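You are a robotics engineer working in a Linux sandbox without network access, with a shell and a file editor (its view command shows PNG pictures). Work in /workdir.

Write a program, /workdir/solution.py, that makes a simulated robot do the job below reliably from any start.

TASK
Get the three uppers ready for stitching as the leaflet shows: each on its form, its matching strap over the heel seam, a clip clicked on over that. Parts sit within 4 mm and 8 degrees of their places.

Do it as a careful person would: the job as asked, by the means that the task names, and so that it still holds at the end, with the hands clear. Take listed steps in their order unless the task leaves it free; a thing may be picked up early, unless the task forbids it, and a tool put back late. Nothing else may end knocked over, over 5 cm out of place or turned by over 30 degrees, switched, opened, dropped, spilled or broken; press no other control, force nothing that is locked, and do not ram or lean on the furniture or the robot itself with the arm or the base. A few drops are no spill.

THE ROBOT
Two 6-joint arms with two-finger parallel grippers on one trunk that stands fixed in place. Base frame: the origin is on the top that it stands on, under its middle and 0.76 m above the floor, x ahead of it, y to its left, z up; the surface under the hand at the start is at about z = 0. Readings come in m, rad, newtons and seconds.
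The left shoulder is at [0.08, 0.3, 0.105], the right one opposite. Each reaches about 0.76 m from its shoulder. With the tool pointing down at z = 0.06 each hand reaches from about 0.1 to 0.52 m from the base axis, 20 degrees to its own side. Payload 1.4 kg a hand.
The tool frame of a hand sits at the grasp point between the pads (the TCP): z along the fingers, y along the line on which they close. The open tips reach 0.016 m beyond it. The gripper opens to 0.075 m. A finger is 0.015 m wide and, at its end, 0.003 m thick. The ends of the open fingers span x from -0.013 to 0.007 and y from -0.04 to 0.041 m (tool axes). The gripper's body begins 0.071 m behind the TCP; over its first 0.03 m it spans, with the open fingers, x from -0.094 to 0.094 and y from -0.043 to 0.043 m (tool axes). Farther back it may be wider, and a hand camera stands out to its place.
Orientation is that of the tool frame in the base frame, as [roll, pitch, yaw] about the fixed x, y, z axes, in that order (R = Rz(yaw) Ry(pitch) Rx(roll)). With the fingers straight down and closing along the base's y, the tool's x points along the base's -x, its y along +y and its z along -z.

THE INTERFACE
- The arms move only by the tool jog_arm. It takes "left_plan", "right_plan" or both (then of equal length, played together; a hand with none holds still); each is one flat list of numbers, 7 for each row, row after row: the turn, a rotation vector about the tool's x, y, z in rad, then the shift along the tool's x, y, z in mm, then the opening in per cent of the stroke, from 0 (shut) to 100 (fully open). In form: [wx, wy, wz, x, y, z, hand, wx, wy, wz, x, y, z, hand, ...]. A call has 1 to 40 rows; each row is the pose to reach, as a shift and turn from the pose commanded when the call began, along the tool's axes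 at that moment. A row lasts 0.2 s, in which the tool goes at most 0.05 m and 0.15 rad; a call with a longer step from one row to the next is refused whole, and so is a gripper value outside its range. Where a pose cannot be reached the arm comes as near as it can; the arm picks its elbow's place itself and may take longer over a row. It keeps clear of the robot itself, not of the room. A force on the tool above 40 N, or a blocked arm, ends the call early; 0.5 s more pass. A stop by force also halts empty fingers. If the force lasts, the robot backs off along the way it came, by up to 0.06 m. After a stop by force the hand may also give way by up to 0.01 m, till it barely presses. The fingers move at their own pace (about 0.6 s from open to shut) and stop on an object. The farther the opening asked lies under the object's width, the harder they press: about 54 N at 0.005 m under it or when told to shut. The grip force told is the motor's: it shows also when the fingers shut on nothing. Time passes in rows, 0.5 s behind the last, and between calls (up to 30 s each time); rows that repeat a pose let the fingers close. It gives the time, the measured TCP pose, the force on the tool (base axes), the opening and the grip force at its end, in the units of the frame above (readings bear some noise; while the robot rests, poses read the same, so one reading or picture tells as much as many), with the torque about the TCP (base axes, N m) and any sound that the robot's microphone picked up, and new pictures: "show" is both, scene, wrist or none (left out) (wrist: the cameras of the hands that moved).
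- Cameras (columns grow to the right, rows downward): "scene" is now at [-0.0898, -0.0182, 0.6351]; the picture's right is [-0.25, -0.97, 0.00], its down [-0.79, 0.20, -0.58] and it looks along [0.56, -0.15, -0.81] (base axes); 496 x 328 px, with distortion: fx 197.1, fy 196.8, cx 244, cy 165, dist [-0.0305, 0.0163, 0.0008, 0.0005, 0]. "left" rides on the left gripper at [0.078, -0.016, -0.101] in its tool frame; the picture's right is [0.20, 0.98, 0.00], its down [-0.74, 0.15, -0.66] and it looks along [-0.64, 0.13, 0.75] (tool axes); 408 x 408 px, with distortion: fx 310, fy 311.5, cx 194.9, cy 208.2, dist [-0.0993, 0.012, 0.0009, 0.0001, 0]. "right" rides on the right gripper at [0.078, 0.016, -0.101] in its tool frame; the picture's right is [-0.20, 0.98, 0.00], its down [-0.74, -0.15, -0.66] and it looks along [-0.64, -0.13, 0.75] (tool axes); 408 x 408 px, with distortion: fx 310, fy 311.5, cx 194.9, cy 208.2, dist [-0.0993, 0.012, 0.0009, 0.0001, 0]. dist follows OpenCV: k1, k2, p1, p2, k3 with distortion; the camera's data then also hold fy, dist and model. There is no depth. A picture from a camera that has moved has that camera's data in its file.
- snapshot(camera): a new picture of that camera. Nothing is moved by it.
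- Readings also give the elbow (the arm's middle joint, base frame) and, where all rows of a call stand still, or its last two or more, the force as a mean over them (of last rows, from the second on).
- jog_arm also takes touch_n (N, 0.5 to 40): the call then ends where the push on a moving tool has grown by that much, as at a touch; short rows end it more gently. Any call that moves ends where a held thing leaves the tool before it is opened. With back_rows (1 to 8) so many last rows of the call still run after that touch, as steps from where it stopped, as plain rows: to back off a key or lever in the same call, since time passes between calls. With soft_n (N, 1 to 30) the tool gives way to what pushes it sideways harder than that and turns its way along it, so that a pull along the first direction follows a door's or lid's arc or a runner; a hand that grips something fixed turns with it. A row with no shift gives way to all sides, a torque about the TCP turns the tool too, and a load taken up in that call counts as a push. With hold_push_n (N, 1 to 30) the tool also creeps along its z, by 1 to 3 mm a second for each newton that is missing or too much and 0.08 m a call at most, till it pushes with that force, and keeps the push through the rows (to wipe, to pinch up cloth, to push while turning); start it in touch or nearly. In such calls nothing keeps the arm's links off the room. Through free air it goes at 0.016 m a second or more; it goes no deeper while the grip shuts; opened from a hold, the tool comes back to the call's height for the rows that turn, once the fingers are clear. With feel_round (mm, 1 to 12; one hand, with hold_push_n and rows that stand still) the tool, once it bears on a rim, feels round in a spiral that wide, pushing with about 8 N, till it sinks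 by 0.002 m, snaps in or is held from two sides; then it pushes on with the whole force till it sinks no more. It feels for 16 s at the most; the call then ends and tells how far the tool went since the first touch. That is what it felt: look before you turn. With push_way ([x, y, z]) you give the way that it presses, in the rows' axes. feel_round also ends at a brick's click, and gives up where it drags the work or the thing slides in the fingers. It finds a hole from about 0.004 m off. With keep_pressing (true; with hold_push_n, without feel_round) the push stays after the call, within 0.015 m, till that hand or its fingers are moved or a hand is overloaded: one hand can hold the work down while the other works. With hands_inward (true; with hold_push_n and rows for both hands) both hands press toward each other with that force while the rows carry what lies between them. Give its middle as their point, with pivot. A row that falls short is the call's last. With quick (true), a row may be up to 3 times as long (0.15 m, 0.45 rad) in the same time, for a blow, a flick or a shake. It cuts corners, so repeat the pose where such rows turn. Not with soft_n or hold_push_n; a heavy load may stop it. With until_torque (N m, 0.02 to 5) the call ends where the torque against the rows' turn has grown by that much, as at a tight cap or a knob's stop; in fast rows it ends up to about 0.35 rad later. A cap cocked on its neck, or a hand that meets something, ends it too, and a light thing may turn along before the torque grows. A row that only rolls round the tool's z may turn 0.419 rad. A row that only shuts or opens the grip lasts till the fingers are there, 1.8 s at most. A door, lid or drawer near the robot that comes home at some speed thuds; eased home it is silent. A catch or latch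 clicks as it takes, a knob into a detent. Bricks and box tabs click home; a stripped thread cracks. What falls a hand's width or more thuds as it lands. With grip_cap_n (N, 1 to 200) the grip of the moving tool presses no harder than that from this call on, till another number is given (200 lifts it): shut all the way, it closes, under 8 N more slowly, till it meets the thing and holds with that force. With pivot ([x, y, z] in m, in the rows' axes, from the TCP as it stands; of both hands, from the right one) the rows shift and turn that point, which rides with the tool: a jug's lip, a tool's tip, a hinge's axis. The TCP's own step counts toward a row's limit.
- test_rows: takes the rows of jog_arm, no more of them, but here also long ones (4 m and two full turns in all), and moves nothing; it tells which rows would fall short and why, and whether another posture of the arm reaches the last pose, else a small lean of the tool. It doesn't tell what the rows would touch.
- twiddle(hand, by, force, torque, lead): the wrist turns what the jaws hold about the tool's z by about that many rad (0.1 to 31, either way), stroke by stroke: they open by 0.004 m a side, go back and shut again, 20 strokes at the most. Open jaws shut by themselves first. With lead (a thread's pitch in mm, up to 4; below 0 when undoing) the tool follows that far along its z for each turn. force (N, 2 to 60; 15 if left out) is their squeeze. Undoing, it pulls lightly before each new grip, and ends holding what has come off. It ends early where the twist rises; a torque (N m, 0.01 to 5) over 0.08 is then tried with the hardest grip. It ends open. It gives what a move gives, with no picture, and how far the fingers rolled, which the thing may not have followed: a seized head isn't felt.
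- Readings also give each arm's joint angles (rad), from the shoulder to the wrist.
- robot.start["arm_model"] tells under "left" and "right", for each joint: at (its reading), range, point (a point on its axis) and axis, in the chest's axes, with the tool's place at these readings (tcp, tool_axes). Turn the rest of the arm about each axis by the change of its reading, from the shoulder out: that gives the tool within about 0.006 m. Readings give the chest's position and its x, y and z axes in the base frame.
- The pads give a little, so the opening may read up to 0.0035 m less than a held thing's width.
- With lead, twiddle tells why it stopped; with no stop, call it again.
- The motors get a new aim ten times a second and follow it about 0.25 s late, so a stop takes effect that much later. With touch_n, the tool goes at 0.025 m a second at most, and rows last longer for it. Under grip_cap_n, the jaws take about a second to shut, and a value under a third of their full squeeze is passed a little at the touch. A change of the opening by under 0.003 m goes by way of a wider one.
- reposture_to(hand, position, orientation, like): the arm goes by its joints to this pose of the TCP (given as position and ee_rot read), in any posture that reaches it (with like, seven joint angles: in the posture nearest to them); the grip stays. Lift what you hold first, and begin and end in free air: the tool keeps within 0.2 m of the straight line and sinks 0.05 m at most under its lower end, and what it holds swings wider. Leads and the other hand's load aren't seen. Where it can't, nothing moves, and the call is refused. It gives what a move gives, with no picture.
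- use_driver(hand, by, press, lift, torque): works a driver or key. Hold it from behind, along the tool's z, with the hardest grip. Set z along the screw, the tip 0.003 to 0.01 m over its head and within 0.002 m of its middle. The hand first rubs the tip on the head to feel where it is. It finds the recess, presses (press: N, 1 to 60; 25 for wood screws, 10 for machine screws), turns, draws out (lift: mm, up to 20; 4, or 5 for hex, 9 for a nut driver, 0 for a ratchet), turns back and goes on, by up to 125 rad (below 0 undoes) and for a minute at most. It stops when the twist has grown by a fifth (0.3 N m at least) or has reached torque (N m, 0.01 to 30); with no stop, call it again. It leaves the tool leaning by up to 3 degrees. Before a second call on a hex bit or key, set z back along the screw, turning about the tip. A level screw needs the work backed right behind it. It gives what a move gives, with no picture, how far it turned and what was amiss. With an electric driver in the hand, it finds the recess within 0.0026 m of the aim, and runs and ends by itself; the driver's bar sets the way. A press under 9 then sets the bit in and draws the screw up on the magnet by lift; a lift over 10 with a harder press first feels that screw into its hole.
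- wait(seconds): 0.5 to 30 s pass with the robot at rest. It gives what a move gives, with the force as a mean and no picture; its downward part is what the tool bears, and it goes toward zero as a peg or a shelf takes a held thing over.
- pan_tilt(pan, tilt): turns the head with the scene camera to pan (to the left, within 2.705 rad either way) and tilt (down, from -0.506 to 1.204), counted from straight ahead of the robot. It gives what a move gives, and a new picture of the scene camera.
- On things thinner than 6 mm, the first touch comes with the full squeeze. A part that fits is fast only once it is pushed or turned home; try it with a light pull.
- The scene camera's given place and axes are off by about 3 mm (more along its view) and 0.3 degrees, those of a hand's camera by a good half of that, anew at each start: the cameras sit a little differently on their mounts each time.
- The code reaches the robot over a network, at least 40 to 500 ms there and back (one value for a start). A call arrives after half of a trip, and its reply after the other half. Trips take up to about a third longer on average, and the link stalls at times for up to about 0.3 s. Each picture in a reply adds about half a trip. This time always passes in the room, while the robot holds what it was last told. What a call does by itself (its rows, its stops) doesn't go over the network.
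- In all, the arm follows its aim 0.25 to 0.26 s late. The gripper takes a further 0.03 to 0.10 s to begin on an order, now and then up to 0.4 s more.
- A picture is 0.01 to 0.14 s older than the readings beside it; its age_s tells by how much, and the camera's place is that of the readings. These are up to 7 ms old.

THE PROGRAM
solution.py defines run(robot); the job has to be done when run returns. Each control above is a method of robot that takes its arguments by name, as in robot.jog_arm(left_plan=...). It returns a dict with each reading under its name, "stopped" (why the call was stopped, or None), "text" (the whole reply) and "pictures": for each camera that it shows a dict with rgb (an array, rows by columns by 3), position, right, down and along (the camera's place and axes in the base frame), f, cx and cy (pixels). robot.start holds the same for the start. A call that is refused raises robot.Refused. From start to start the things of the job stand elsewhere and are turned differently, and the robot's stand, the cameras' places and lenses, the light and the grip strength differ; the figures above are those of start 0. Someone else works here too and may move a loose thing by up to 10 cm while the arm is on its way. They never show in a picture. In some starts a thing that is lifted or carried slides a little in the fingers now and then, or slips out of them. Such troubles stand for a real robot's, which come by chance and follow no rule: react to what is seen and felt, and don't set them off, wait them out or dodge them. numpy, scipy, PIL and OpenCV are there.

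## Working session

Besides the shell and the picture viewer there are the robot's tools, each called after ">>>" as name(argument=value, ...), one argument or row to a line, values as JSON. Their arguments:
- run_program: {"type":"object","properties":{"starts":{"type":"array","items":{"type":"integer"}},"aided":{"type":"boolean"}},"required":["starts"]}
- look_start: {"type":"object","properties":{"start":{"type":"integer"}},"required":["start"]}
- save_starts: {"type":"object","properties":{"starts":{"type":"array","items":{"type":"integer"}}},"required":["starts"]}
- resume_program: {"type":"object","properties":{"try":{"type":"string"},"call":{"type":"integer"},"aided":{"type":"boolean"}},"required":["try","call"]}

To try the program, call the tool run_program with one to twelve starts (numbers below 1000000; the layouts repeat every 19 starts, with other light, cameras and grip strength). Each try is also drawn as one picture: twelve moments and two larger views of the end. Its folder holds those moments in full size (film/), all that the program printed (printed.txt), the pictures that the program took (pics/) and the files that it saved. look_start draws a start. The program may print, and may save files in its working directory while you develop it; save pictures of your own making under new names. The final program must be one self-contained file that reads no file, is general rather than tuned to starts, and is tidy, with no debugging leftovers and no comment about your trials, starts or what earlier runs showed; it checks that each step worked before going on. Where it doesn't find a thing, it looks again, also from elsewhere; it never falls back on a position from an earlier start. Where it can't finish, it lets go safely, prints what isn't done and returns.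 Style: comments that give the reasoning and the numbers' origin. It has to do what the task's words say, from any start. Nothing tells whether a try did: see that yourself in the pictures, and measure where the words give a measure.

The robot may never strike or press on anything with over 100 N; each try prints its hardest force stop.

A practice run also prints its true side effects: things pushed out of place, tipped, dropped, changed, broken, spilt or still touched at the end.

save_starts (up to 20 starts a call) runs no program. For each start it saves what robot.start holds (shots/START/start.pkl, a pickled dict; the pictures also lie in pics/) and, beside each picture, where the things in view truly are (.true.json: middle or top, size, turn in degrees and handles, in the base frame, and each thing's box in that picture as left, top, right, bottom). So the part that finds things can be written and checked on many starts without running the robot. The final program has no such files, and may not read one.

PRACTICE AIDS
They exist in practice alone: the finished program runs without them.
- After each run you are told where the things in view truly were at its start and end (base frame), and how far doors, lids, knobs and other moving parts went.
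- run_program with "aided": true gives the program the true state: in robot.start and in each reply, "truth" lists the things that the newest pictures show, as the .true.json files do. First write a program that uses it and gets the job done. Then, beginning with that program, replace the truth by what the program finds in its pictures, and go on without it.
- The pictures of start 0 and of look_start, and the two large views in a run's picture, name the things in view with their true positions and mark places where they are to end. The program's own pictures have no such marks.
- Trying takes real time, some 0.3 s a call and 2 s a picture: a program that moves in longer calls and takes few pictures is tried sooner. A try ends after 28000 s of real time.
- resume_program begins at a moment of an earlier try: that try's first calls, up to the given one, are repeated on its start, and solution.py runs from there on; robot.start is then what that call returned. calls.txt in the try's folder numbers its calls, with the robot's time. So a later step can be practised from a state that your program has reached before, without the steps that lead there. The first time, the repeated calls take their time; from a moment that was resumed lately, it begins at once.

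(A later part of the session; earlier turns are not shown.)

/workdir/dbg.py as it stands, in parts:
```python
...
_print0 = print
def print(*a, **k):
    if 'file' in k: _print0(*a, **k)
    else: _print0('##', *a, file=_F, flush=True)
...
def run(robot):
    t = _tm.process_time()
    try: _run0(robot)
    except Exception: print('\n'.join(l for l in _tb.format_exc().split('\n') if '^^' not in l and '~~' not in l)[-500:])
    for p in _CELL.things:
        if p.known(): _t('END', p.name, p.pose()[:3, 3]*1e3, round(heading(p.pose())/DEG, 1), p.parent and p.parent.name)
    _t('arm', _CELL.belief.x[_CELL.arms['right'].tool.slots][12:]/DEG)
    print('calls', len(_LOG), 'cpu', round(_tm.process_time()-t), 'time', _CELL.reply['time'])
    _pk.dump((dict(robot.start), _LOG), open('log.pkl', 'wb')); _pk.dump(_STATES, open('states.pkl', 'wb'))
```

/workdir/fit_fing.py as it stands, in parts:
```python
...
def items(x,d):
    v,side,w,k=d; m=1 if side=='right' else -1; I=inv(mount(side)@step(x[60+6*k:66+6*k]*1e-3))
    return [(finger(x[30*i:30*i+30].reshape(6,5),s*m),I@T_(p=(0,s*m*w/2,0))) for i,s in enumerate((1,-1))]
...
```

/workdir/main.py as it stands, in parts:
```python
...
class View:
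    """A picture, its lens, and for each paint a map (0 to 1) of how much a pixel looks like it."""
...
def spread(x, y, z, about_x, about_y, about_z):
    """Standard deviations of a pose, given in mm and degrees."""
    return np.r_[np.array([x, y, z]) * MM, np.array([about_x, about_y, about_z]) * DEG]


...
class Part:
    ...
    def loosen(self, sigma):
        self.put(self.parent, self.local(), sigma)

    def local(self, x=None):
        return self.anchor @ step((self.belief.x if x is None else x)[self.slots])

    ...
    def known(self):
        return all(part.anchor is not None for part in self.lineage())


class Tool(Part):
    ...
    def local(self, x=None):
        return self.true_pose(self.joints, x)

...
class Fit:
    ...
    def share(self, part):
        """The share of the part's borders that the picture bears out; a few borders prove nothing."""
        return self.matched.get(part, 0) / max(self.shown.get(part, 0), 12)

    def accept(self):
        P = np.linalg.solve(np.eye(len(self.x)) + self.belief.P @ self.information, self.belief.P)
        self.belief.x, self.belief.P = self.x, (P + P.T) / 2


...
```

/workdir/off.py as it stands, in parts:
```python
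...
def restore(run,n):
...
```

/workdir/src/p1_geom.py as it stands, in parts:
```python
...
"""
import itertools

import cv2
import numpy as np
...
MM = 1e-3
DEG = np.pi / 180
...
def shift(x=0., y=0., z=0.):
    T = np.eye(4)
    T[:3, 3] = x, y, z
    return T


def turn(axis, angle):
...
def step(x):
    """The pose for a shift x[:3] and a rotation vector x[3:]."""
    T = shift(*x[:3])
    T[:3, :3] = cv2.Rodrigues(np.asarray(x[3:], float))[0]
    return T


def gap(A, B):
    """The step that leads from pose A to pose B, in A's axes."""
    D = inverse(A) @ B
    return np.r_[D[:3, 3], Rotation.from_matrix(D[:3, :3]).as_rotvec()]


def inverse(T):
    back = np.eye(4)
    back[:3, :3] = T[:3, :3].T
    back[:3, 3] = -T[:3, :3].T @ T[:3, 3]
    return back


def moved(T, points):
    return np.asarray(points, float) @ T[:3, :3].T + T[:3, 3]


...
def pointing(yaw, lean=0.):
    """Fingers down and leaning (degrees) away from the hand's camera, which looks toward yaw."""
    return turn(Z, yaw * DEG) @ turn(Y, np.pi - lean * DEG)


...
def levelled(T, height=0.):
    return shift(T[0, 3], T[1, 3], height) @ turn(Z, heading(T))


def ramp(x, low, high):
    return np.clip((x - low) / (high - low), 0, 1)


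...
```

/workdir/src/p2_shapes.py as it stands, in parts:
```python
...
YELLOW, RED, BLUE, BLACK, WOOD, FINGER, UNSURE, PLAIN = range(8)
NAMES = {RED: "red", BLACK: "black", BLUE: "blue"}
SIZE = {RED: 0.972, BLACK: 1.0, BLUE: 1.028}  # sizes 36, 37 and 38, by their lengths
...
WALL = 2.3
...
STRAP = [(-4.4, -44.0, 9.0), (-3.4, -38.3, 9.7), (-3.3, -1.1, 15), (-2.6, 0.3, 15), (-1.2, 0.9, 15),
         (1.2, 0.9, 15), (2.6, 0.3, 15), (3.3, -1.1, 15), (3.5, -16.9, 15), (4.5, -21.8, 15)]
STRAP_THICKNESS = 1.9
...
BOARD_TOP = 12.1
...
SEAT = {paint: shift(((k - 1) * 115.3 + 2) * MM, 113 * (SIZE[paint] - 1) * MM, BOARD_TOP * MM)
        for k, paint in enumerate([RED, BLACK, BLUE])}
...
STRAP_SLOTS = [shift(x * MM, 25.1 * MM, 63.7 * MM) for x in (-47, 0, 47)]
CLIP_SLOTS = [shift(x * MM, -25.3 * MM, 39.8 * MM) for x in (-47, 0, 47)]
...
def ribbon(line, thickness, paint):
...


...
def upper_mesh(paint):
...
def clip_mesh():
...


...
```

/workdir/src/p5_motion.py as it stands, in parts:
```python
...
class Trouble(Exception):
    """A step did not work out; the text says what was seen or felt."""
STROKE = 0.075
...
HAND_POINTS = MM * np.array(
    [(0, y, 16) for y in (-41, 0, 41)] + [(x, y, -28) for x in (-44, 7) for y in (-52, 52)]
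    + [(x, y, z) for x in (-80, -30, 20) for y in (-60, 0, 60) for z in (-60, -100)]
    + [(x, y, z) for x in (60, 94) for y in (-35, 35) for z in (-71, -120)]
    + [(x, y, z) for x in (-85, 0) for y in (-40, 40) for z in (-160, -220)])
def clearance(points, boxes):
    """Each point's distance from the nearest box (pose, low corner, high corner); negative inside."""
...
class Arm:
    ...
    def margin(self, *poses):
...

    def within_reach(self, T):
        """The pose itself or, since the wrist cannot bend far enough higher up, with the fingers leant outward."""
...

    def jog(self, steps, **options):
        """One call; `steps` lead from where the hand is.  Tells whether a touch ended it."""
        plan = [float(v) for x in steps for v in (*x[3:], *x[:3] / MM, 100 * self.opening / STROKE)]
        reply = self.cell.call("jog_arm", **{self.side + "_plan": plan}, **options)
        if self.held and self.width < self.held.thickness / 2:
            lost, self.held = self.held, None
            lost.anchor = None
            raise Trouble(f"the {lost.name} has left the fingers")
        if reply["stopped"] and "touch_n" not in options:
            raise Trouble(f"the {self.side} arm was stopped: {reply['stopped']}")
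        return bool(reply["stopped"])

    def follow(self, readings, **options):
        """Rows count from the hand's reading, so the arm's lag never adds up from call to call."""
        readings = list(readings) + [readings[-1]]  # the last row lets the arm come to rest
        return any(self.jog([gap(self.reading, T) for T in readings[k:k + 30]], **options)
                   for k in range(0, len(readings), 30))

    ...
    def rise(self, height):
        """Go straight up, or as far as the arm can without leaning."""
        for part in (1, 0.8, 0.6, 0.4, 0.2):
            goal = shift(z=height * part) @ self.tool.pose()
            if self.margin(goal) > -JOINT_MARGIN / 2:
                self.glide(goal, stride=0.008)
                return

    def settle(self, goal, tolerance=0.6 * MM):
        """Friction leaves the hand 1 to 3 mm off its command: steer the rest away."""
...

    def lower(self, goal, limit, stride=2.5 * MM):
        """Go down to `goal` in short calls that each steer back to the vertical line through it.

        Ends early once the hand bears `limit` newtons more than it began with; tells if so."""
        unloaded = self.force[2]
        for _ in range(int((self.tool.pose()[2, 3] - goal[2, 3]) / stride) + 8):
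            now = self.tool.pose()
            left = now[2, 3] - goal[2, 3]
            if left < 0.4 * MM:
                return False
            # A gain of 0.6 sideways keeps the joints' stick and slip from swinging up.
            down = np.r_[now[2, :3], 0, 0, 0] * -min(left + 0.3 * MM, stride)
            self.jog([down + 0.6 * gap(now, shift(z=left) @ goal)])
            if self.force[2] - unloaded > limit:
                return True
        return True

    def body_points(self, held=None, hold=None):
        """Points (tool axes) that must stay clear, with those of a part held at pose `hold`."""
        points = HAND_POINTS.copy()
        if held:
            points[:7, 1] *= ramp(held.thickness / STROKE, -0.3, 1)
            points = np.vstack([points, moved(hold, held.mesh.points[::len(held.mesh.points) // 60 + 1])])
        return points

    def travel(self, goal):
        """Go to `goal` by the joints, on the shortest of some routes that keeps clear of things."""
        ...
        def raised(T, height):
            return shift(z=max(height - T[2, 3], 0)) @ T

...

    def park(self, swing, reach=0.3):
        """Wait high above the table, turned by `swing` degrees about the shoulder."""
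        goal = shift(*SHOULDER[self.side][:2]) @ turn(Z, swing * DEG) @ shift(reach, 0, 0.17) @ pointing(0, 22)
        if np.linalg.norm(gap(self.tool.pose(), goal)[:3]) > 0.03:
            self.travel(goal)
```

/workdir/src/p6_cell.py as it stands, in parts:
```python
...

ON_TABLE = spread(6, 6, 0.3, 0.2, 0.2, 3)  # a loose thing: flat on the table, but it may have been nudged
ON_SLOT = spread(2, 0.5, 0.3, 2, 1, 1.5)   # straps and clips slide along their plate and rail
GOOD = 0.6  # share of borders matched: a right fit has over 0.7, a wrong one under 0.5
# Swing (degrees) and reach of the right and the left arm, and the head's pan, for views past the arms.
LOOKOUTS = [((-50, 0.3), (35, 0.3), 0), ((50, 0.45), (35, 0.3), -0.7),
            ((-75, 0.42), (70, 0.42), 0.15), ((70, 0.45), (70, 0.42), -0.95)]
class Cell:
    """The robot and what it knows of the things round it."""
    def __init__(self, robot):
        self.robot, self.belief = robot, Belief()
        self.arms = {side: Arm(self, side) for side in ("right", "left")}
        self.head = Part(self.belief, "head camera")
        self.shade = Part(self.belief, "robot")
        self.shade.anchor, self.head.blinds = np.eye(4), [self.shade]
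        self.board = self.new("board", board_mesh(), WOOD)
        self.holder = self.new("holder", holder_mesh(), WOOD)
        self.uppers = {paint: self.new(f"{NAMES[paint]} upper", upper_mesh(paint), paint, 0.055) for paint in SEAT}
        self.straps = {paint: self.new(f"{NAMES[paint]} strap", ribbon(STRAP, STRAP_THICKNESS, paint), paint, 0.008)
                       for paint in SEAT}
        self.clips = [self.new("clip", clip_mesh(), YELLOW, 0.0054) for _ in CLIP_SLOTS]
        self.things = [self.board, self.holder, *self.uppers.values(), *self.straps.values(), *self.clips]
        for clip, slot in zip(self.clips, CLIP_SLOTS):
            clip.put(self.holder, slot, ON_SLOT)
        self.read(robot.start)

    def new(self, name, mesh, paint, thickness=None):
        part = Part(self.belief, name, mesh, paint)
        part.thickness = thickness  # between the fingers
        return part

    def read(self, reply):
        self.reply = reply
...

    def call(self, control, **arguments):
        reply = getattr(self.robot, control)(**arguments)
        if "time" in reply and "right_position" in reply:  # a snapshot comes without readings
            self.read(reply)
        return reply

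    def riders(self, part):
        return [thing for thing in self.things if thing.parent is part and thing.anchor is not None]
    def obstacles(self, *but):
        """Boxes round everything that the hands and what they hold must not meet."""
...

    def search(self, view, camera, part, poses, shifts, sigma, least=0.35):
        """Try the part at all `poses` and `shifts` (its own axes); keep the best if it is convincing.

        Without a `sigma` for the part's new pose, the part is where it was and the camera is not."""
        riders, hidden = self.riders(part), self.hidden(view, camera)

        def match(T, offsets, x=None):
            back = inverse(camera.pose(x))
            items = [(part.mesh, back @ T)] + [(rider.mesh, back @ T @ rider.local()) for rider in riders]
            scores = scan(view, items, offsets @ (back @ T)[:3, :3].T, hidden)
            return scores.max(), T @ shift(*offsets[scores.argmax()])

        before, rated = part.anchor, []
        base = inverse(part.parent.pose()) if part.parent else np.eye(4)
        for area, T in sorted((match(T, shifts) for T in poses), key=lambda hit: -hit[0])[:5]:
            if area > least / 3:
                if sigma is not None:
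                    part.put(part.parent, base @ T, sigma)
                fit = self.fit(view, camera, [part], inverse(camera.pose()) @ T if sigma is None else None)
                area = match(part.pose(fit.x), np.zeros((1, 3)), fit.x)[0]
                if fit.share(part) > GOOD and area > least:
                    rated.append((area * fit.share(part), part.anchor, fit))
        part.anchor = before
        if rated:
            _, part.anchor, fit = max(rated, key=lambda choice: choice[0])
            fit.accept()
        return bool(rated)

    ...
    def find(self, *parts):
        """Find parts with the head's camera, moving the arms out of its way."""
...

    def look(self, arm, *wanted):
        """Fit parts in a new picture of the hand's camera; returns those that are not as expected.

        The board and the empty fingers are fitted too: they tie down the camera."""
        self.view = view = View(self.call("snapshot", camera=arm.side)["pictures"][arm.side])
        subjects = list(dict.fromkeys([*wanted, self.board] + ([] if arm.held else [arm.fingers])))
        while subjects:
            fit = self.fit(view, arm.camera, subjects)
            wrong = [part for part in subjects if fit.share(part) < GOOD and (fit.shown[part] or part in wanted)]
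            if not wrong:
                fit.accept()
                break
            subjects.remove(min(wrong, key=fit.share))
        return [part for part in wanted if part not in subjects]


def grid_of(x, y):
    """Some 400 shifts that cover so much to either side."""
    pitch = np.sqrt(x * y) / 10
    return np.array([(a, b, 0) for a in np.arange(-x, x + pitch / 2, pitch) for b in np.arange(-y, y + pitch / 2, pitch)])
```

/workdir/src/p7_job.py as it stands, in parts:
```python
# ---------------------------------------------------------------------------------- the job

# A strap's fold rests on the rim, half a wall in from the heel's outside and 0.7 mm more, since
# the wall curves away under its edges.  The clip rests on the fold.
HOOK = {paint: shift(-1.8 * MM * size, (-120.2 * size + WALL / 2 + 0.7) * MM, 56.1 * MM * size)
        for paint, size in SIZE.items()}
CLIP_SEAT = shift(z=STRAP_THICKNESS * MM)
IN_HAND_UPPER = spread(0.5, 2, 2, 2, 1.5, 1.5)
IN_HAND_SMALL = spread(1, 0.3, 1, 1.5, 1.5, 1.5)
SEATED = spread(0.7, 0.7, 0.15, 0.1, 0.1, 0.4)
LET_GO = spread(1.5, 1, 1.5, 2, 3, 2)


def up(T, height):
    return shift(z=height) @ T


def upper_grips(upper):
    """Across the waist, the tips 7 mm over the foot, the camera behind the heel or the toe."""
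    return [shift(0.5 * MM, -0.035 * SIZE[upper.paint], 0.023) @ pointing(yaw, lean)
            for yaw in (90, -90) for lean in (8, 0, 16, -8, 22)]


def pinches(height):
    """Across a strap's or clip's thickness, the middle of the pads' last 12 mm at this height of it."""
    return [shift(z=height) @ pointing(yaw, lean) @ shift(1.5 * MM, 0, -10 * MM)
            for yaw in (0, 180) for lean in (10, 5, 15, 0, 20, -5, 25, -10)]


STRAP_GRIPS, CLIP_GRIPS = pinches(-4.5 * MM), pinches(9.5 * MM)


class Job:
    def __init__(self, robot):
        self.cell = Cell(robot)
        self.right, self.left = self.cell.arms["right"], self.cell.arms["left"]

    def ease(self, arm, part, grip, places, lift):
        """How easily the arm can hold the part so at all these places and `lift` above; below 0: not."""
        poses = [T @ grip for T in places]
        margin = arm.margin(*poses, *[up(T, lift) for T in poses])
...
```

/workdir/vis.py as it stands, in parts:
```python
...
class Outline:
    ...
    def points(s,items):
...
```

View /workdir/v/a.png

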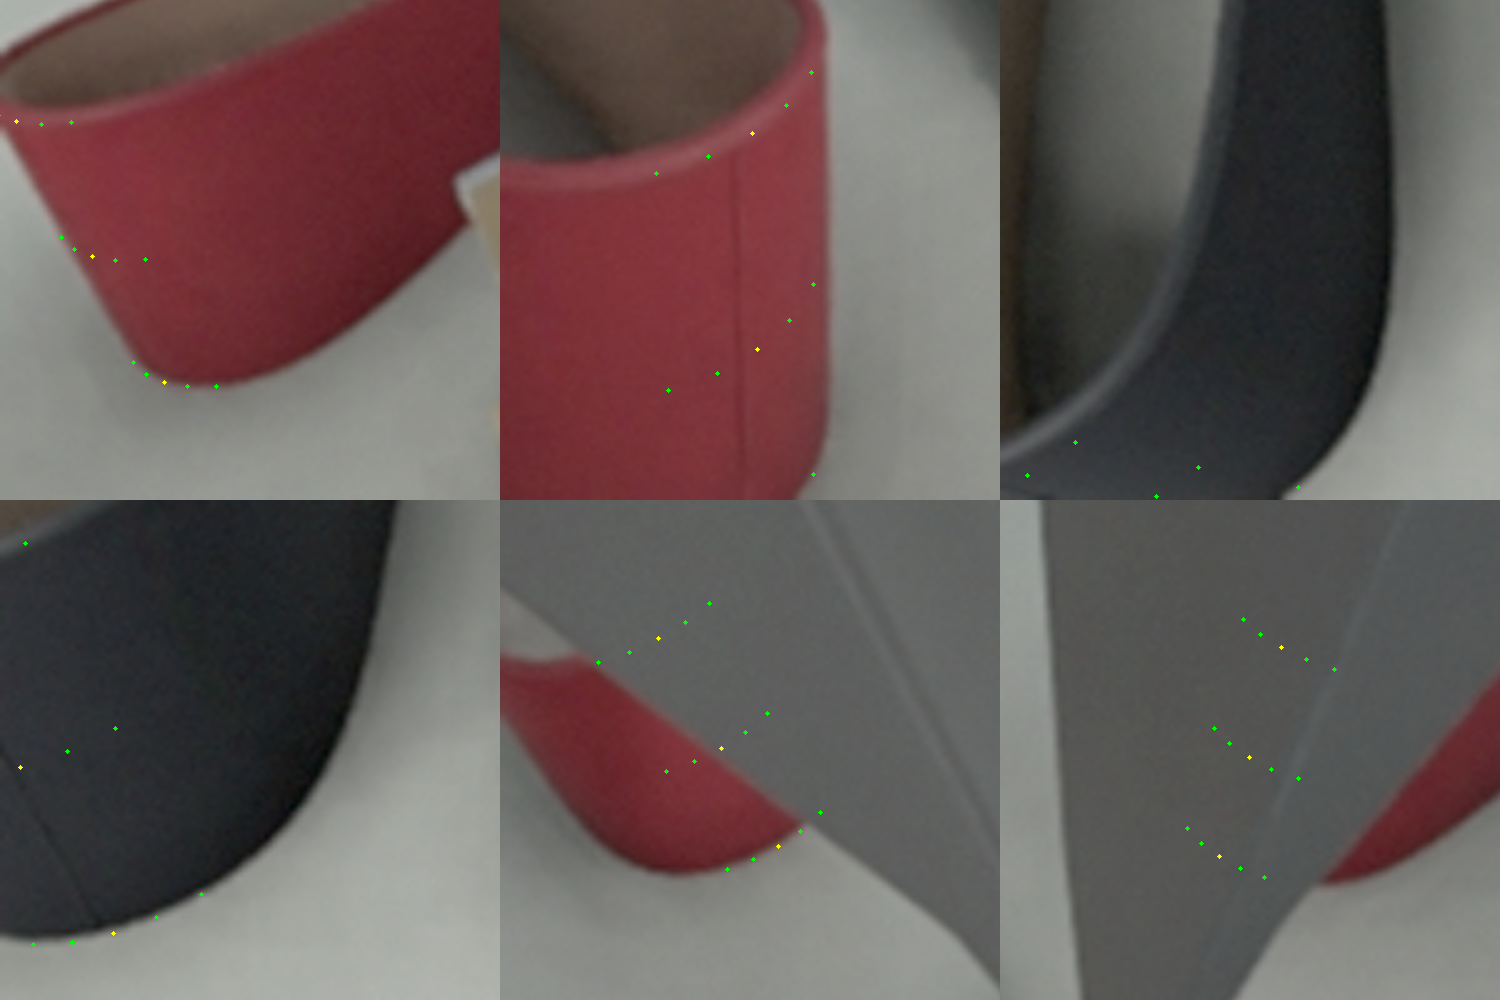

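```bash
cd /workdir
python3 - <<'E'
s=open('src/p1_geom.py').read()
s=s.replace("import itertools\n","import itertools\nfrom collections import namedtuple\n")
s=s.replace('''def ramp(x, low, high):''','''def up(T, height):
    return shift(z=height) @ T


def apart(A, B):
    """The distance and the angle between two poses."""
    return np.linalg.norm(gap(A, B).reshape(2, 3), axis=1)


def ramp(x, low, high):''')
open('src/p1_geom.py','w').write(s)

s=open('src/p5_motion.py').read()
old=s[s.index("    def jog(self"):s.index("    def follow(")]
s=s.replace(old,'''    def jog(self, steps, **options):
        """One call; `steps` lead from where the hand is.  Tells whether a touch ended it."""
        plan = [float(v) for x in steps for v in (*x[3:], *x[:3] / MM, 100 * self.opening / STROKE)]
        reply = self.cell.call("jog_arm", **{self.side + "_plan": plan}, **options)
        if self.held and self.width < self.held.kind.thickness / 2:
            lost, self.held = self.held, None
            lost.put(None, levelled(lost.pose()), ON_TABLE)
            raise Trouble(f"the {lost.name} has left the fingers")
        if reply["stopped"] and "touch_n" not in options:
            raise Trouble(f"the {self.side} arm was stopped: {reply['stopped']}")
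        return bool(reply["stopped"])

''')
old=s[s.index("    def lower(self"):s.index("    def body_points(")]
s=s.replace(old,'''    def lower(self, goal, stride, press=7 * MM):
        """Go down to `goal` in short calls that each steer back to the vertical line through it.

        Ends at a click, or when the hand lags `press` behind its command: the arm is a spring of
        about 1 N/mm, and a truer gauge than the force reading with the joints' friction in it.
        Then eases off.  Returns the height left over the goal, and whether something clicked."""
        lag, clicked, now = 0., False, self.tool.pose()
        for _ in range(60):
            left = now[2, 3] - goal[2, 3]
            if left < 0.4 * MM or lag > press or clicked:
                break
            drop = min(left + 0.3 * MM, stride)
            # A gain of 0.6 sideways keeps the joints' stick and slip from swinging up.
            self.jog([np.r_[-drop * now[2, :3], 0, 0, 0] + 0.6 * gap(now, up(goal, left))])
            before, now = now, self.tool.pose()
            lag = max(0., lag + drop - (before[2, 3] - now[2, 3]))
            clicked = any(sound in str(self.cell.reply.get("heard")) for sound in ("snap", "click"))
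        if lag > 3 * MM:  # up to 2 mm are the joints' friction
            self.jog([np.r_[(lag - 1.5 * MM) * now[2, :3], 0, 0, 0]])
        return left, clicked

''')
s=s.replace("ramp(held.thickness / STROKE, -0.3, 1)","ramp(held.kind.thickness / STROKE, -0.3, 1)")
s=s.replace("goal = shift(z=height * part) @ self.tool.pose()","goal = up(self.tool.pose(), height * part)")
s=s.replace("return shift(z=max(height - T[2, 3], 0)) @ T","return up(T, max(height - T[2, 3], 0))")
s=s.replace("if np.linalg.norm(gap(self.tool.pose(), goal)[:3]) > 0.03:","if apart(self.tool.pose(), goal)[0] > 0.03:")
s=s.replace("def park(self, swing, reach=0.3):\n","def park(self, swing=None, reach=0.3):\n").replace('''turned by `swing` degrees about the shoulder."""
''','''turned by `swing` degrees about the shoulder or else aside."""
        if swing is None:
            swing = -50 if self.side == "right" else 35
''')
open('src/p5_motion.py','w').write(s)

s=open('src/p6_cell.py').read()
old=s[s.index("        self.uppers = {paint"):s.index("        self.things = [")]
s=s.replace(old,'''        self.uppers = {paint: self.new(f"{NAMES[paint]} upper", upper_mesh(paint), paint, UPPER_KIND) for paint in SEAT}
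        self.straps = {paint: self.new(f"{NAMES[paint]} strap", ribbon(STRAP, STRAP_THICKNESS, paint), paint, STRAP_KIND)
                       for paint in SEAT}
        self.clips = [self.new("clip", clip_mesh(), YELLOW, CLIP_KIND) for _ in CLIP_SLOTS]
''')
s=s.replace("paint, thickness=None):","paint, kind=None):").replace("        part.thickness = thickness  # between the fingers\n","        part.kind = kind\n")
s=s.replace('''        reply = getattr(self.robot, control)(**arguments)
        if "time" in reply and "right_position" in reply:  # a snapshot comes without readings
''','''        try:
            reply = getattr(self.robot, control)(**arguments)
        except self.robot.Refused as refusal:
            raise Trouble(f"{control} was refused: {refusal}") from None
        if "right_position" in reply:  # a snapshot comes without readings
''')
s=s.replace("def search(self, view, camera, part, poses, shifts, sigma, least=0.35):","def search(self, view, camera, part, poses, shifts, sigma):")
s=s.replace('''        before, rated = part.anchor, []
''','''        # The head's camera shows so few borders that the painted areas must bear them out.
        before, rated, least = part.anchor, [], 0.35 if camera is self.head else 0.03
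''')
old=s[s.index("    def look(self"):s.index("def grid_of")]
s=s.replace(old,'''    def look(self, arm, *wanted, again=False):
        """Fit parts in a picture of the hand's camera; returns those that are not as expected.

        What rides on them, the board and the empty fingers are fitted too: they tie down the camera."""
        if not again:
            self.view = View(self.call("snapshot", camera=arm.side)["pictures"][arm.side])
        riders = [rider for part in wanted for rider in self.riders(part)]
        subjects = list(dict.fromkeys([*wanted, *riders, self.board] + ([] if arm.held else [arm.fingers])))
        while subjects:
            fit = self.fit(self.view, arm.camera, subjects)
            wrong = [part for part in subjects if fit.share(part) < GOOD and fit.shown[part] > 5]
            if not wrong:
                fit.accept()
                break
            subjects.remove(min(wrong, key=fit.share))
        return [part for part in wanted if part not in subjects or fit.share(part) < GOOD]


''')
s=s.replace("riders = [rider for part in wanted for rider in self.riders(part)]","riders = [rider for part in wanted if part is not self.board for rider in self.riders(part)]")
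s=s.replace('''LOOKOUTS = [((-50, 0.3), (35, 0.3), 0), ((50, 0.45), (35, 0.3), -0.7),''','''LOOKOUTS = [((), (), 0), ((50, 0.45), (), -0.7),''')
old=s[s.index("ON_TABLE = spread"):s.index("GOOD = 0.6")]
s=s.replace(old,'')
open('src/p6_cell.py','w').write(s)

open('src/p4b_kinds.py','w').write('''# --------------------------------------------------------------------------------- handling

# How far a part may be from where it was last seen, by what it rests on.
ON_TABLE = spread(6, 6, 0.3, 0.2, 0.2, 3)      # flat, but it may have been nudged
ON_FORM = spread(0.7, 0.7, 0.15, 0.1, 0.1, 0.4)  # an upper has 1.5 mm of play round its form
ON_EDGE = spread(2, 0.5, 0.3, 2, 1, 1.5)       # straps and clips slide along what they hang on
LET_GO = spread(1.5, 1.5, 2, 2, 2, 2)
ASTRAY = spread(5, 5, 6, 6, 6, 4)

# A strap's fold rests on the rim, at the seam: half a wall in from the heel's outside and 0.5 mm
# more, since the wall curves away under its edges.  The clip rests on the fold.
HOOK = {paint: shift(-1.8 * MM * size, (-120.2 * size + WALL / 2 + 0.5) * MM, 56.1 * MM * size)
        for paint, size in SIZE.items()}
CLIP_SEAT = shift(z=STRAP_THICKNESS * MM)


def pinches(lowest):
    """Grips across a strap's or a clip's thickness, with the fingertips' lower corner at this height of it."""
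    grips = [pointing(yaw, lean) @ shift(1.5 * MM, 0, -10 * MM)  # on the middle of the pads' last 12 mm
             for yaw in (0, 180) for lean in (10, 5, 15, 0, 20, -5, 25, -10)]
    corners = MM * np.array([(-3.8, 0, 15.9), (6.6, 0, 15.9)])
    return [up(grip, lowest - moved(grip, corners)[:, 2].min()) for grip in grips]


# How each kind of part is handled.  `grips` are hand poses in its axes, the handiest first.  The hand
# looks from the heights in `hovers` before it takes the part, and from the (height, way back from
# the toe) in `approach` before it lowers it in strides.  `slip` is how it may shift in the fingers.
Kind = namedtuple("Kind", "thickness opening grips hovers approach stride slip")
# Across the waist, low down where the walls are upright, the camera behind the heel or the toe.
UPPER_KIND = Kind(0.054, 0.075,
                  [shift(0, -0.035, 0.023) @ pointing(yaw, lean) for yaw in (90, -90) for lean in (8, 0, 16, -8, 22)],
                  (0.065, 0.042), [(0.035, 0), (0.018, 0)], 4 * MM, spread(0.5, 2, 3, 2.5, 1.5, 1.5))
# The long leg goes down outside the heel first and then comes in, till the short one is over the rim.
STRAP_KIND = Kind(0.0084, 0.021, pinches(-11.5 * MM),
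                  (0.04, 0.018), [(0.057, 0.006), (0.028, 0.004), (0.027, 0)], 2.5 * MM, spread(0.4, 0.3, 2, 1.5, 3, 1.5))
# The pads take the tab and stay 2.8 mm clear of the bow.
CLIP_KIND = Kind(0.0049, 0.021, pinches(4.5 * MM),
                 (0.04, 0.016), [(0.035, 0), (0.02, 0)], 2 * MM, spread(0.4, 0.3, 2, 1.5, 3, 1.5))


''')

open('src/p7_job.py','w').write('''# ---------------------------------------------------------------------------------- the job

class Place(namedtuple("Place", "base local")):
    """Where a part can rest: a pose on another thing or, with no base, on the table."""

    def pose(self):
        return self.base.pose() @ self.local if self.base else self.local


class Job:
    TRIES = 10  # moves that one part may take, stops on the way and failed ones included

    def __init__(self, robot):
        self.cell = Cell(robot)
        self.right, self.left = self.cell.arms["right"], self.cell.arms["left"]
        self.clicked = {}  # paint of an upper: its clip
        self.open_steps = [(step, paint) for step, paints in [
            (self.seat_upper, (BLACK, BLUE, RED)),  # black first: that clears the bench beside the board
            (self.hang_strap, (RED, BLACK, BLUE)),  # red first: it may need a stop on a free heel
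            (self.press_clip, (RED, BLACK, BLUE))] for paint in paints]

    # -- planning

    def eases(self, arm, part, place, boxes):
        """For each grip, how easily the arm holds the part there and just above; under 0: it cannot."""
        eases, T = [], place.pose()
        for k, grip in enumerate(part.kind.grips):
            ease = arm.margin(T @ grip)
            if ease > 0:
                room = clearance(moved(T @ grip, HAND_POINTS[7:]), boxes).min()
                ease = min(ease, arm.margin(up(T @ grip, part.kind.approach[-1][0])), 5 * room + 0.02, 0.15 - 1e-3 * k)
            eases.append(ease)
        return eases

    def plan(self, part, goals, stops):
        """The arm, grip and place for the part's next move: to one of the goals, or to a stop on the way.

        A stop lets the hand take a new grip, or the left arm pass the part on to the right."""
        arms, boxes = (self.right, self.left), self.cell.obstacles(part)

        def table(places):  # by place, then by arm and grip; the left arm is the second choice
            return np.array([np.r_[self.eases(self.right, part, place, boxes),
                                   np.array(self.eases(self.left, part, place, boxes)) - 0.02] for place in places])

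        here, places = table([Place(None, part.pose())])[0], goals
        ends = table(goals)
        ends[:, len(part.kind.grips):] = -1  # only the right arm has been calibrated on the board
        worth = np.minimum(here, ends)
        if worth.max() <= 0 and stops:
            places, between = stops, table(stops)
            onward = np.minimum(between[:, None], ends).max((1, 2)) - 1e-5 * np.arange(len(stops))
            worth = np.minimum(np.minimum(here, between), onward[:, None]) + 1e-3 * onward[:, None]
        if worth.max() <= 0:
            raise Trouble(f"no grip gets the {part.name} from where it is to its place")
        place, choice = np.unravel_index(worth.argmax(), worth.shape)
        arm, grip = divmod(choice, len(part.kind.grips))
        return arms[arm], part.kind.grips[grip], places[place]

    def bench(self, upper):
        """Free places for an upper on the table left of the board, where the uppers were laid out."""
        board, boxes = self.cell.board.pose(), self.cell.obstacles(upper)[1:]
        spots = [levelled(board @ shift(-out, y) @ turn(Z, yaw * DEG)) for out in (0.25, 0.29, 0.33, 0.37)
                 for y in (-0.03, -0.07, 0.01, -0.11) for yaw in (0, 25, -25, 50, -50, 90)]
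        return [Place(None, T) for T in spots if clearance(moved(T, upper.mesh.points[:72:2]), boxes).min() > 0.025]

    def slots(self, slots):
        """The free ones of these places on the holder."""
        holder = self.cell.holder
        return [Place(holder, slot) for slot in slots
                if all(apart(slot, rider.local())[0] > 0.025 for rider in self.cell.riders(holder))]

    # -- seeing

    def calibrate(self):
        """Views of the bolted board from several sides reveal the right arm's errors."""
        cell, arm = self.cell, self.right
        cell.board.loosen(spread(4, 4, 0.1, 0.05, 0.05, 0.5))
        seen = 0
        for yaw, x, y in [(90, 0, -0.05), (130, 0.06, -0.04), (175, 0.06, -0.06), (60, -0.12, -0.05),
                          (5, -0.05, -0.05), (50, 0.02, -0.1)]:
            arm.travel(cell.board.pose() @ shift(x, y, 0.13) @ pointing(yaw, 12))
            cell.snap(arm)
            poses = [cell.board.pose() @ turn(Z, angle * DEG) for angle in range(-9, 10, 3)]
            seen += bool(seen and not cell.look(arm, cell.board, again=True)
                         or cell.search(cell.view, arm.camera, cell.board, poses, grid_of(0.04, 0.04), None))
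        if seen < 3:
            raise Trouble("the hand's camera does not see the board")

    def unsettle(self, part):
        """Allow for the part's having shifted on what it rests on."""
        T = part.local()
        if part.parent is self.cell.board:
            part.put(part.parent, levelled(T, BOARD_TOP * MM), ON_FORM)
        elif part.parent:
            part.loosen(ON_EDGE)
        elif abs(T[2, 3]) < 5 * MM and T[2, 2] > np.cos(3 * DEG):
            part.put(None, levelled(T), ON_TABLE)
        else:
            part.loosen(ASTRAY)

    def relocate(self, arm, part):
        """Search the last picture, 5 cm round where they were, for an upper or the holder."""
        cell, T = self.cell, levelled(part.pose())
        if part is cell.holder:
            tries = [(ON_TABLE, [T @ turn(Z, angle * DEG) for angle in (-16, -8, 0, 8, 16, 170, 180, 190)])]
        else:  # an upper may also lie on the board or its forms, or lean on their edges
            turned = [T @ turn(Z, angle * DEG) for angle in range(-24, 25, 8)]
            tries = [(ON_TABLE, turned), (ASTRAY, [up(T, z) @ turn(Y, roll * DEG) for T in turned
                                                   for z in (0.008, 0.022) for roll in (-14, 0, 14)])]
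        for sigma, poses in tries:
            part.put(None, None, sigma)
            if cell.search(cell.view, arm.camera, part, poses, grid_of(0.05, 0.05), sigma):
                return
        raise Trouble(f"the {part.name} is not where it was seen")

    def locate(self, arm, part):
        """Make sure in a new picture where a part is that the hand is about to take."""
        cell, expected = self.cell, part.pose()
        base = part if part.kind is UPPER_KIND else part.parent
        for thing in {base, part}:
            self.unsettle(thing)
        missing = cell.look(arm, *dict.fromkeys([part, base]))
        if base in missing:
            self.relocate(arm, base)
        elif missing:
            self.seek_along(arm, part, [part.local()])
            if not part.known():
                raise Trouble(f"the {part.name} is not on the {base.name}")
        if (apart(expected, part.pose()) > [0.025, 15 * DEG]).any():
            raise Trouble(f"the {part.name} is not where it was expected")

    def seek_along(self, arm, part, slots):
        """Search the last picture for a strap or a clip within 2 cm of these poses on its base."""
        part.put(part.parent, None, ON_EDGE)
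        self.cell.search(self.cell.view, arm.camera, part, [part.parent.pose() @ slot for slot in slots],
                         np.outer(np.arange(-20, 21) * MM, [1, 0, 0]), ON_EDGE)

    def survey_holder(self):
        """See which way the holder faces, and which strap hangs where."""
        cell, arm, holder = self.cell, self.right, self.cell.holder
        if not holder.known():
            cell.find(holder)
        views = [holder.pose() @ turn(Z, side * DEG) @ shift(-0.05, 0, 0.13) @ pointing(0, 10) for side in (0, 180)]
        arm.travel(max(views, key=lambda T: arm.margin(arm.within_reach(T))))
        cell.look(arm)
        self.relocate(arm, holder)
        for strap in cell.straps.values():
            if not strap.known():
                strap.parent = holder
                self.seek_along(arm, strap, STRAP_SLOTS)

    def check_hold(self, arm, base=None):
        """See how the held part sits in the fingers, and where the thing is that it goes on."""
        cell, part = self.cell, arm.held
        part.loosen(part.kind.slip)
        wanted = [part] if base in (None, cell.board) else [part, base]
        for thing in wanted[1:]:
            self.unsettle(thing)
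        missing = cell.look(arm, *wanted)
        if part in missing:  # it slides down between the pads and swings about them
            T = part.pose()
            pads = T @ inverse(part.local()) @ shift(z=10 * MM)
            poses = [pads @ turn(Y, angle * DEG) @ inverse(pads) @ T for angle in range(-24, 25, 6)]
            slides = np.outer(np.arange(-0.6, 0.1, 0.02) * np.ptp(part.mesh.points[:, 2]), T[2, :3])
            if not cell.search(cell.view, arm.camera, part, poses, slides, part.kind.slip):
                raise Trouble(f"the {part.name} is not seen in the fingers")
        print("hold", part.name, gap(np.eye(4), part.anchor)[:3] * 1e3, cell.belief.x[part.slots] * [1e3, 1e3, 1e3, 57, 57, 57], [p.name for p in missing])
        if base in missing:
            self.relocate(arm, base)
            raise Trouble(f"the {base.name} has moved")

    def inspect(self, paint):
        """Look at a heel from the side, with the form's tag in view; returns what is not seen there."""
        cell, arm, upper = self.cell, self.right, self.cell.uppers[paint]
        hook = cell.board.pose() @ SEAT[paint] @ HOOK[paint]
        arm.travel(max((up(hook, 0.05) @ pointing(yaw, lean) for yaw in (0, 180) for lean in (10, 0)), key=arm.margin))
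        for rider in cell.riders(upper):
            rider.loosen(LET_GO)
        return cell.look(arm, upper, *cell.riders(upper))

    def rests_at(self, part, place):
        """Within 3 mm and 6 degrees: the job's 4 and 8, less what the pictures may be off."""
        if not part.known() or part.parent is not place.base:
            return False
        print("rests", part.name, gap(place.local, part.local()) * [1e3, 1e3, 1e3, 57, 57, 57])
        # An upper is long: at 1.5 degrees its ends are 3 mm off.
        return (apart(place.local, part.local()) < [3 * MM, (1.5 if part.kind is UPPER_KIND else 6) * DEG]).all()

    # -- taking and putting

    def take(self, arm, part, grip):
        kind = part.kind
        (self.left if arm is self.right else self.right).park()
        arm.opening = kind.opening
        arm.travel(up(part.pose() @ grip, kind.hovers[0]))
        self.locate(arm, part)
        arm.settle(arm.within_reach(up(part.pose() @ grip, kind.hovers[1])), 1.5 * MM)
        self.locate(arm, part)
        left, _ = arm.lower(part.pose() @ grip, kind.hovers[1] / 4, 9 * MM)
        if left > kind.hovers[1] / 4:
            raise Trouble(f"the fingers met something {left / MM:.0f} mm before the {part.name}")
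        if kind is UPPER_KIND:
            self.locate(arm, part)
        arm.settle(part.pose() @ grip, 1.5 * MM if kind is UPPER_KIND else 0.9 * MM)
        arm.grip(0)
        if abs(arm.width / kind.thickness - 1) > 0.3:
            arm.grip(kind.opening)
            raise Trouble(f"the fingers closed to {arm.width / MM:.1f} mm on the {part.name}")
        # The pads centre the part and turn it flat against them.
        hold = inverse(arm.tool.pose()) @ part.pose()
        flat = hold[:3, np.argmax(abs(hold[1, :3]))]
        hold[:3, :3] = step(np.r_[0, 0, 0, np.cross(flat * np.sign(flat[1]), [0, 1, 0])])[:3, :3] @ hold[:3, :3]
        hold[1, 3] = 0
        arm.held = part
        part.put(arm.tool, hold, kind.slip)
        arm.rise(kind.approach[0][0])
        self.check_hold(arm)

    def put(self, arm, place):
        """Set the held part down and let go; tells whether it clicked."""
        cell, part, kind = self.cell, arm.held, arm.held.kind
        pressed = kind is CLIP_KIND and place.base is not cell.holder

        def goal(height, back=0.):
            return up(place.pose() @ shift(y=-back) @ inverse(part.local()), height)

        arm.travel(goal(*kind.approach[0]))
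        self.check_hold(arm, place.base)
        for offsets in kind.approach[1:]:
            arm.settle(arm.within_reach(goal(*offsets)), 0.8 * MM)
            self.check_hold(arm, place.base)
        arm.settle(goal(*kind.approach[-1]), 0.8 * MM)
        # A clip clicks at about 5 N.  The others need not be pressed: they fall the last millimetre.
        left, clicked = arm.lower(goal(-4 * MM), kind.stride, 18 * MM) if pressed else arm.lower(goal(0.5 * MM), kind.stride)
        print("lowered", part.name, round(left * 1e3, 1), clicked, gap(goal(0), arm.tool.pose()) * [1e3, 1e3, 1e3, 57, 57, 57])
        if pressed and not clicked or left > 6 * MM:
            raise Trouble(f"the {part.name} did not go home")
        arm.held = None
        part.put(place.base, inverse(place.pose() @ inverse(place.local)) @ part.pose(), LET_GO)
        arm.grip(kind.opening)
        arm.rise(0.05 if kind is UPPER_KIND else 0.03)
        missing = cell.look(arm, part, *([place.base] if kind is not UPPER_KIND else []))
        if part in missing and not clicked:
            raise Trouble(f"the {part.name} is not where it was let go")
        return clicked

    def move(self, part, goals, stops):
        """Make the next move of a part toward one of the goals; returns whether it clicked in there."""
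        arm = next((arm for arm in self.cell.arms.values() if arm.held is part), None)
        if arm is None:
            arm, grip, self.place = self.plan(part, goals, stops)
            self.take(arm, part, grip)
        return self.put(arm, self.place)

    # -- the steps: each does what is due next, and tells whether its part is in place

    def seat_upper(self, paint):
        cell, upper = self.cell, self.cell.uppers[paint]
        seat = Place(cell.board, SEAT[paint])
        if not upper.known():
            cell.find(upper)
        if not self.right.held and (apart(seat.pose(), upper.pose()) < [0.015, 6 * DEG]).all():
            if upper.parent is not cell.board:
                upper.put(cell.board, seat.local, ASTRAY)
            if self.inspect(paint):
                self.relocate(self.right, upper)
            if self.rests_at(upper, seat):
                self.unsettle(upper)
                return True
            upper.put(None, upper.pose(), ASTRAY)
        self.move(upper, [seat], self.bench(upper))
        return False

    def hang_strap(self, paint):
        cell, strap = self.cell, self.cell.straps[paint]
        hook = Place(cell.uppers[paint], HOOK[paint])
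        if self.rests_at(strap, hook):
            return True
        if not strap.known():
            self.survey_holder()
        if not strap.known():
            raise Trouble(f"the {strap.name} is not on the holder")
        heels = [Place(upper, HOOK[upper.paint]) for upper in cell.uppers.values() if not cell.riders(upper)]
        self.move(strap, [hook], heels + self.slots(STRAP_SLOTS))
        return False

    def press_clip(self, paint):
        cell, upper = self.cell, self.cell.uppers[paint]
        if paint in self.clicked:
            return True
        if not cell.holder.known():
            self.survey_holder()
        clip = self.right.held or next(clip for clip in cell.clips if clip not in self.clicked.values())
        # Halfway between the seam and the strap, so that it is close to both.
        seat = HOOK[paint] @ step(gap(HOOK[paint], cell.straps[paint].local()) * [0.5, 0.5, 0, 0, 0, 0]) @ CLIP_SEAT
        if self.move(clip, [Place(upper, seat @ turn(Z, way)) for way in (0, np.pi)], self.slots(CLIP_SLOTS)):
            self.clicked[paint] = clip
        return False

    def back_off(self):
        for arm in self.cell.arms.values():
            if arm.tool.pose()[2, 3] < 0.11:
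                arm.rise(0.04)

    def work(self):
        cell = self.cell
        cell.find(cell.board, cell.holder, *cell.uppers.values())
        self.calibrate()
        while self.open_steps:
            do, paint = self.open_steps[0]
            for _ in range(self.TRIES):
                try:
                    if do(paint):
                        break
                except Trouble as trouble:
                    print(f"Trying again: {trouble}.")
                    self.back_off()
            else:
                raise Trouble("no tries left")
            self.open_steps.pop(0)
        for paint in (BLUE, BLACK, RED):
            upper = cell.uppers[paint]
            upper.loosen(LET_GO)
            print("final", [p.name for p in self.inspect(paint)])
            self.rests_at(upper, Place(cell.board, SEAT[paint]))
            self.rests_at(cell.straps[paint], Place(upper, HOOK[paint]))
            self.rests_at(self.clicked[paint], Place(upper, HOOK[paint] @ CLIP_SEAT))


def run(robot):
    job = Job(robot)
    job.work()
    job.right.park()
''')
s=open('src/p6_cell.py').read()
s=s.replace('''            self.view = View(self.call("snapshot", camera=arm.side)["pictures"][arm.side])
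''','''            self.snap(arm)
''').replace('''    def look(self, arm''','''    def snap(self, arm):
        self.view = View(self.call("snapshot", camera=arm.side)["pictures"][arm.side])

    def look(self, arm''')
open('src/p6_cell.py','w').write(s)
s=open('dbg.py').read()
s=s.replace("    for p in _CELL.things:","    _print0(*[l.strip()[3:] for l in open('trace.txt') if l.startswith(('## Trying', '## Not', '## All'))][:6], sep=' | ')\n    for p in _CELL.things:")
s=s.replace("    except Exception: print(","    except Exception: _print0(_tb.format_exc().strip().split('\\n')[-1]); print(")
open('dbg.py','w').write(s)
E
ls src; python3 build.py dbg.py; python3 -c "import main"; cat > ev.sh <<'E'
#!/bin/bash
# events of a run prefix: ev.sh 013
for d in runs/$1_start*; do echo "== $d $(grep '## calls' $d/trace.txt)"; grep -n "## Trying\|## Not\|Error\|Trouble\|stopped\|short\|heard: [^s]\|reach" $d/trace.txt | cut -c1-${2:-190} | head -${3:-6}; done
E
chmod +x ev.sh
```

```text
p1_geom.py
p2_shapes.py
p3_vision.py
p4_belief.py
p4b_kinds.py
p5_motion.py
p6_cell.py
p7_job.py
```

>>> run_program(
  starts=[0,7],
)

```text
start 0: the program crashed; ended at 0 s after 0 calls; force stops 0; side effects: none; picture: runs/013_start0/film.png
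truly, at the start (base frame, m): red moulded upper middle [0.389, -0.581, 0.027], turned -158.0 degrees; red folded strap middle [0.25, -0.627, 0.043], turned -94.0 degrees; black moulded upper middle [0.319, 0.006, 0.028], turned -88.0 degrees; black folded strap middle [0.257, -0.534, 0.043], turned -94.0 degrees; blue moulded upper middle [0.364, 0.168, 0.029], turned -85.0 degrees; blue folded strap middle [0.253, -0.581, 0.043], turned -94.0 degrees; binding clip middle [0.207, -0.53, 0.04], turned -94.0 degrees; binding clip middle [0.204, -0.577, 0.04], turned -94.0 degrees; binding clip middle [0.2, -0.624, 0.04], turned -94.0 degrees; gel heel pad middle [0.375, 0.47, 0.018], turned -90.0 degrees; leaflet middle [0.598, -0.216, 0.135], turned -88.0 degrees; white bow middle [0.45, 0.475, 0.005], turned -82.0 degrees; parts rest middle [0.3, 0.512, 0.008], turned -90.0 degrees; right insole middle [0.295, 0.55, 0.017], turned -90.0 degrees; strap holder middle [0.228, -0.579, 0.032], turned -94.0 degrees; right cup sole middle [0.3, 0.647, 0.007], turned -88.0 degrees
truly, at the end (base frame, m): red moulded upper middle [0.389, -0.581, 0.027], turned -158.0 degrees; red folded strap middle [0.25, -0.627, 0.043], turned -94.0 degrees; black moulded upper middle [0.319, 0.006, 0.028], turned -88.0 degrees; black folded strap middle [0.257, -0.534, 0.043], turned -94.0 degrees; blue moulded upper middle [0.364, 0.168, 0.029], turned -85.0 degrees; blue folded strap middle [0.253, -0.581, 0.043], turned -94.0 degrees; binding clip middle [0.207, -0.53, 0.04], turned -94.0 degrees; binding clip middle [0.204, -0.577, 0.04], turned -94.0 degrees; binding clip middle [0.2, -0.624, 0.04], turned -94.0 degrees; gel heel pad middle [0.375, 0.47, 0.018], turned -90.0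 degrees; leaflet middle [0.598, -0.216, 0.135], turned -88.0 degrees; white bow middle [0.45, 0.475, 0.005], turned -82.0 degrees; parts rest middle [0.3, 0.512, 0.008], turned -90.0 degrees; right insole middle [0.295, 0.55, 0.017], turned -90.0 degrees; strap holder middle [0.228, -0.579, 0.032], turned -94.0 degrees; right cup sole middle [0.3, 0.647, 0.007], turned -88.0 degrees
NameError: name 'ON_SLOT' is not defined

Traceback (most recent call last):
  File "solution.py", line 1436, in run
    for p in _CELL.things:
             ^^^^^
NameError: name '_CELL' is not defined

start 7: the program crashed; ended at 0 s after 0 calls; force stops 0; side effects: none; picture: runs/013_start7/film.png
truly, at the start (base frame, m): red moulded upper middle [0.406, -0.543, 0.027], turned -180.0 degrees; red folded strap middle [0.202, -0.599, 0.043], turned -87.0 degrees; black moulded upper middle [0.197, -0.019, 0.028], turned 88.0 degrees; black folded strap middle [0.196, -0.506, 0.043], turned -87.0 degrees; blue moulded upper middle [0.201, 0.194, 0.029], turned 1.0 degrees; blue folded strap middle [0.199, -0.552, 0.043], turned -87.0 degrees; binding clip middle [0.147, -0.509, 0.04], turned -87.0 degrees; binding clip middle [0.149, -0.555, 0.04], turned -87.0 degrees; binding clip middle [0.152, -0.602, 0.04], turned -87.0 degrees; leaflet middle [0.598, -0.267, 0.135], turned -87.0 degrees; gel heel pad middle [0.375, 0.47, 0.018], turned -90.0 degrees; white bow middle [0.45, 0.475, 0.005], turned -82.0 degrees; parts rest middle [0.3, 0.512, 0.008], turned -90.0 degrees; right insole middle [0.295, 0.55, 0.017], turned -90.0 degrees; strap holder middle [0.174, -0.554, 0.032], turned -87.0 degrees; right cup sole middle [0.3, 0.647, 0.007], turned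 -88.0 degrees
truly, at the end (base frame, m): red moulded upper middle [0.406, -0.543, 0.027], turned -180.0 degrees; red folded strap middle [0.202, -0.599, 0.043], turned -87.0 degrees; black moulded upper middle [0.197, -0.019, 0.028], turned 88.0 degrees; black folded strap middle [0.196, -0.506, 0.043], turned -87.0 degrees; blue moulded upper middle [0.201, 0.194, 0.029], turned 1.0 degrees; blue folded strap middle [0.199, -0.552, 0.043], turned -87.0 degrees; binding clip middle [0.147, -0.509, 0.04], turned -87.0 degrees; binding clip middle [0.149, -0.555, 0.04], turned -87.0 degrees; binding clip middle [0.152, -0.602, 0.04], turned -87.0 degrees; leaflet middle [0.598, -0.267, 0.135], turned -87.0 degrees; gel heel pad middle [0.375, 0.47, 0.018], turned -90.0 degrees; white bow middle [0.45, 0.475, 0.005], turned -82.0 degrees; parts rest middle [0.3, 0.512, 0.008], turned -90.0 degrees; right insole middle [0.295, 0.55, 0.017], turned -90.0 degrees; strap holder middle [0.174, -0.554, 0.032], turned -87.0 degrees; right cup sole middle [0.3, 0.647, 0.007], turned -88.0 degrees
NameError: name 'ON_SLOT' is not defined

Traceback (most recent call last):
  File "solution.py", line 1436, in run
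    for p in _CELL.things:
             ^^^^^
NameError: name '_CELL' is not defined
```

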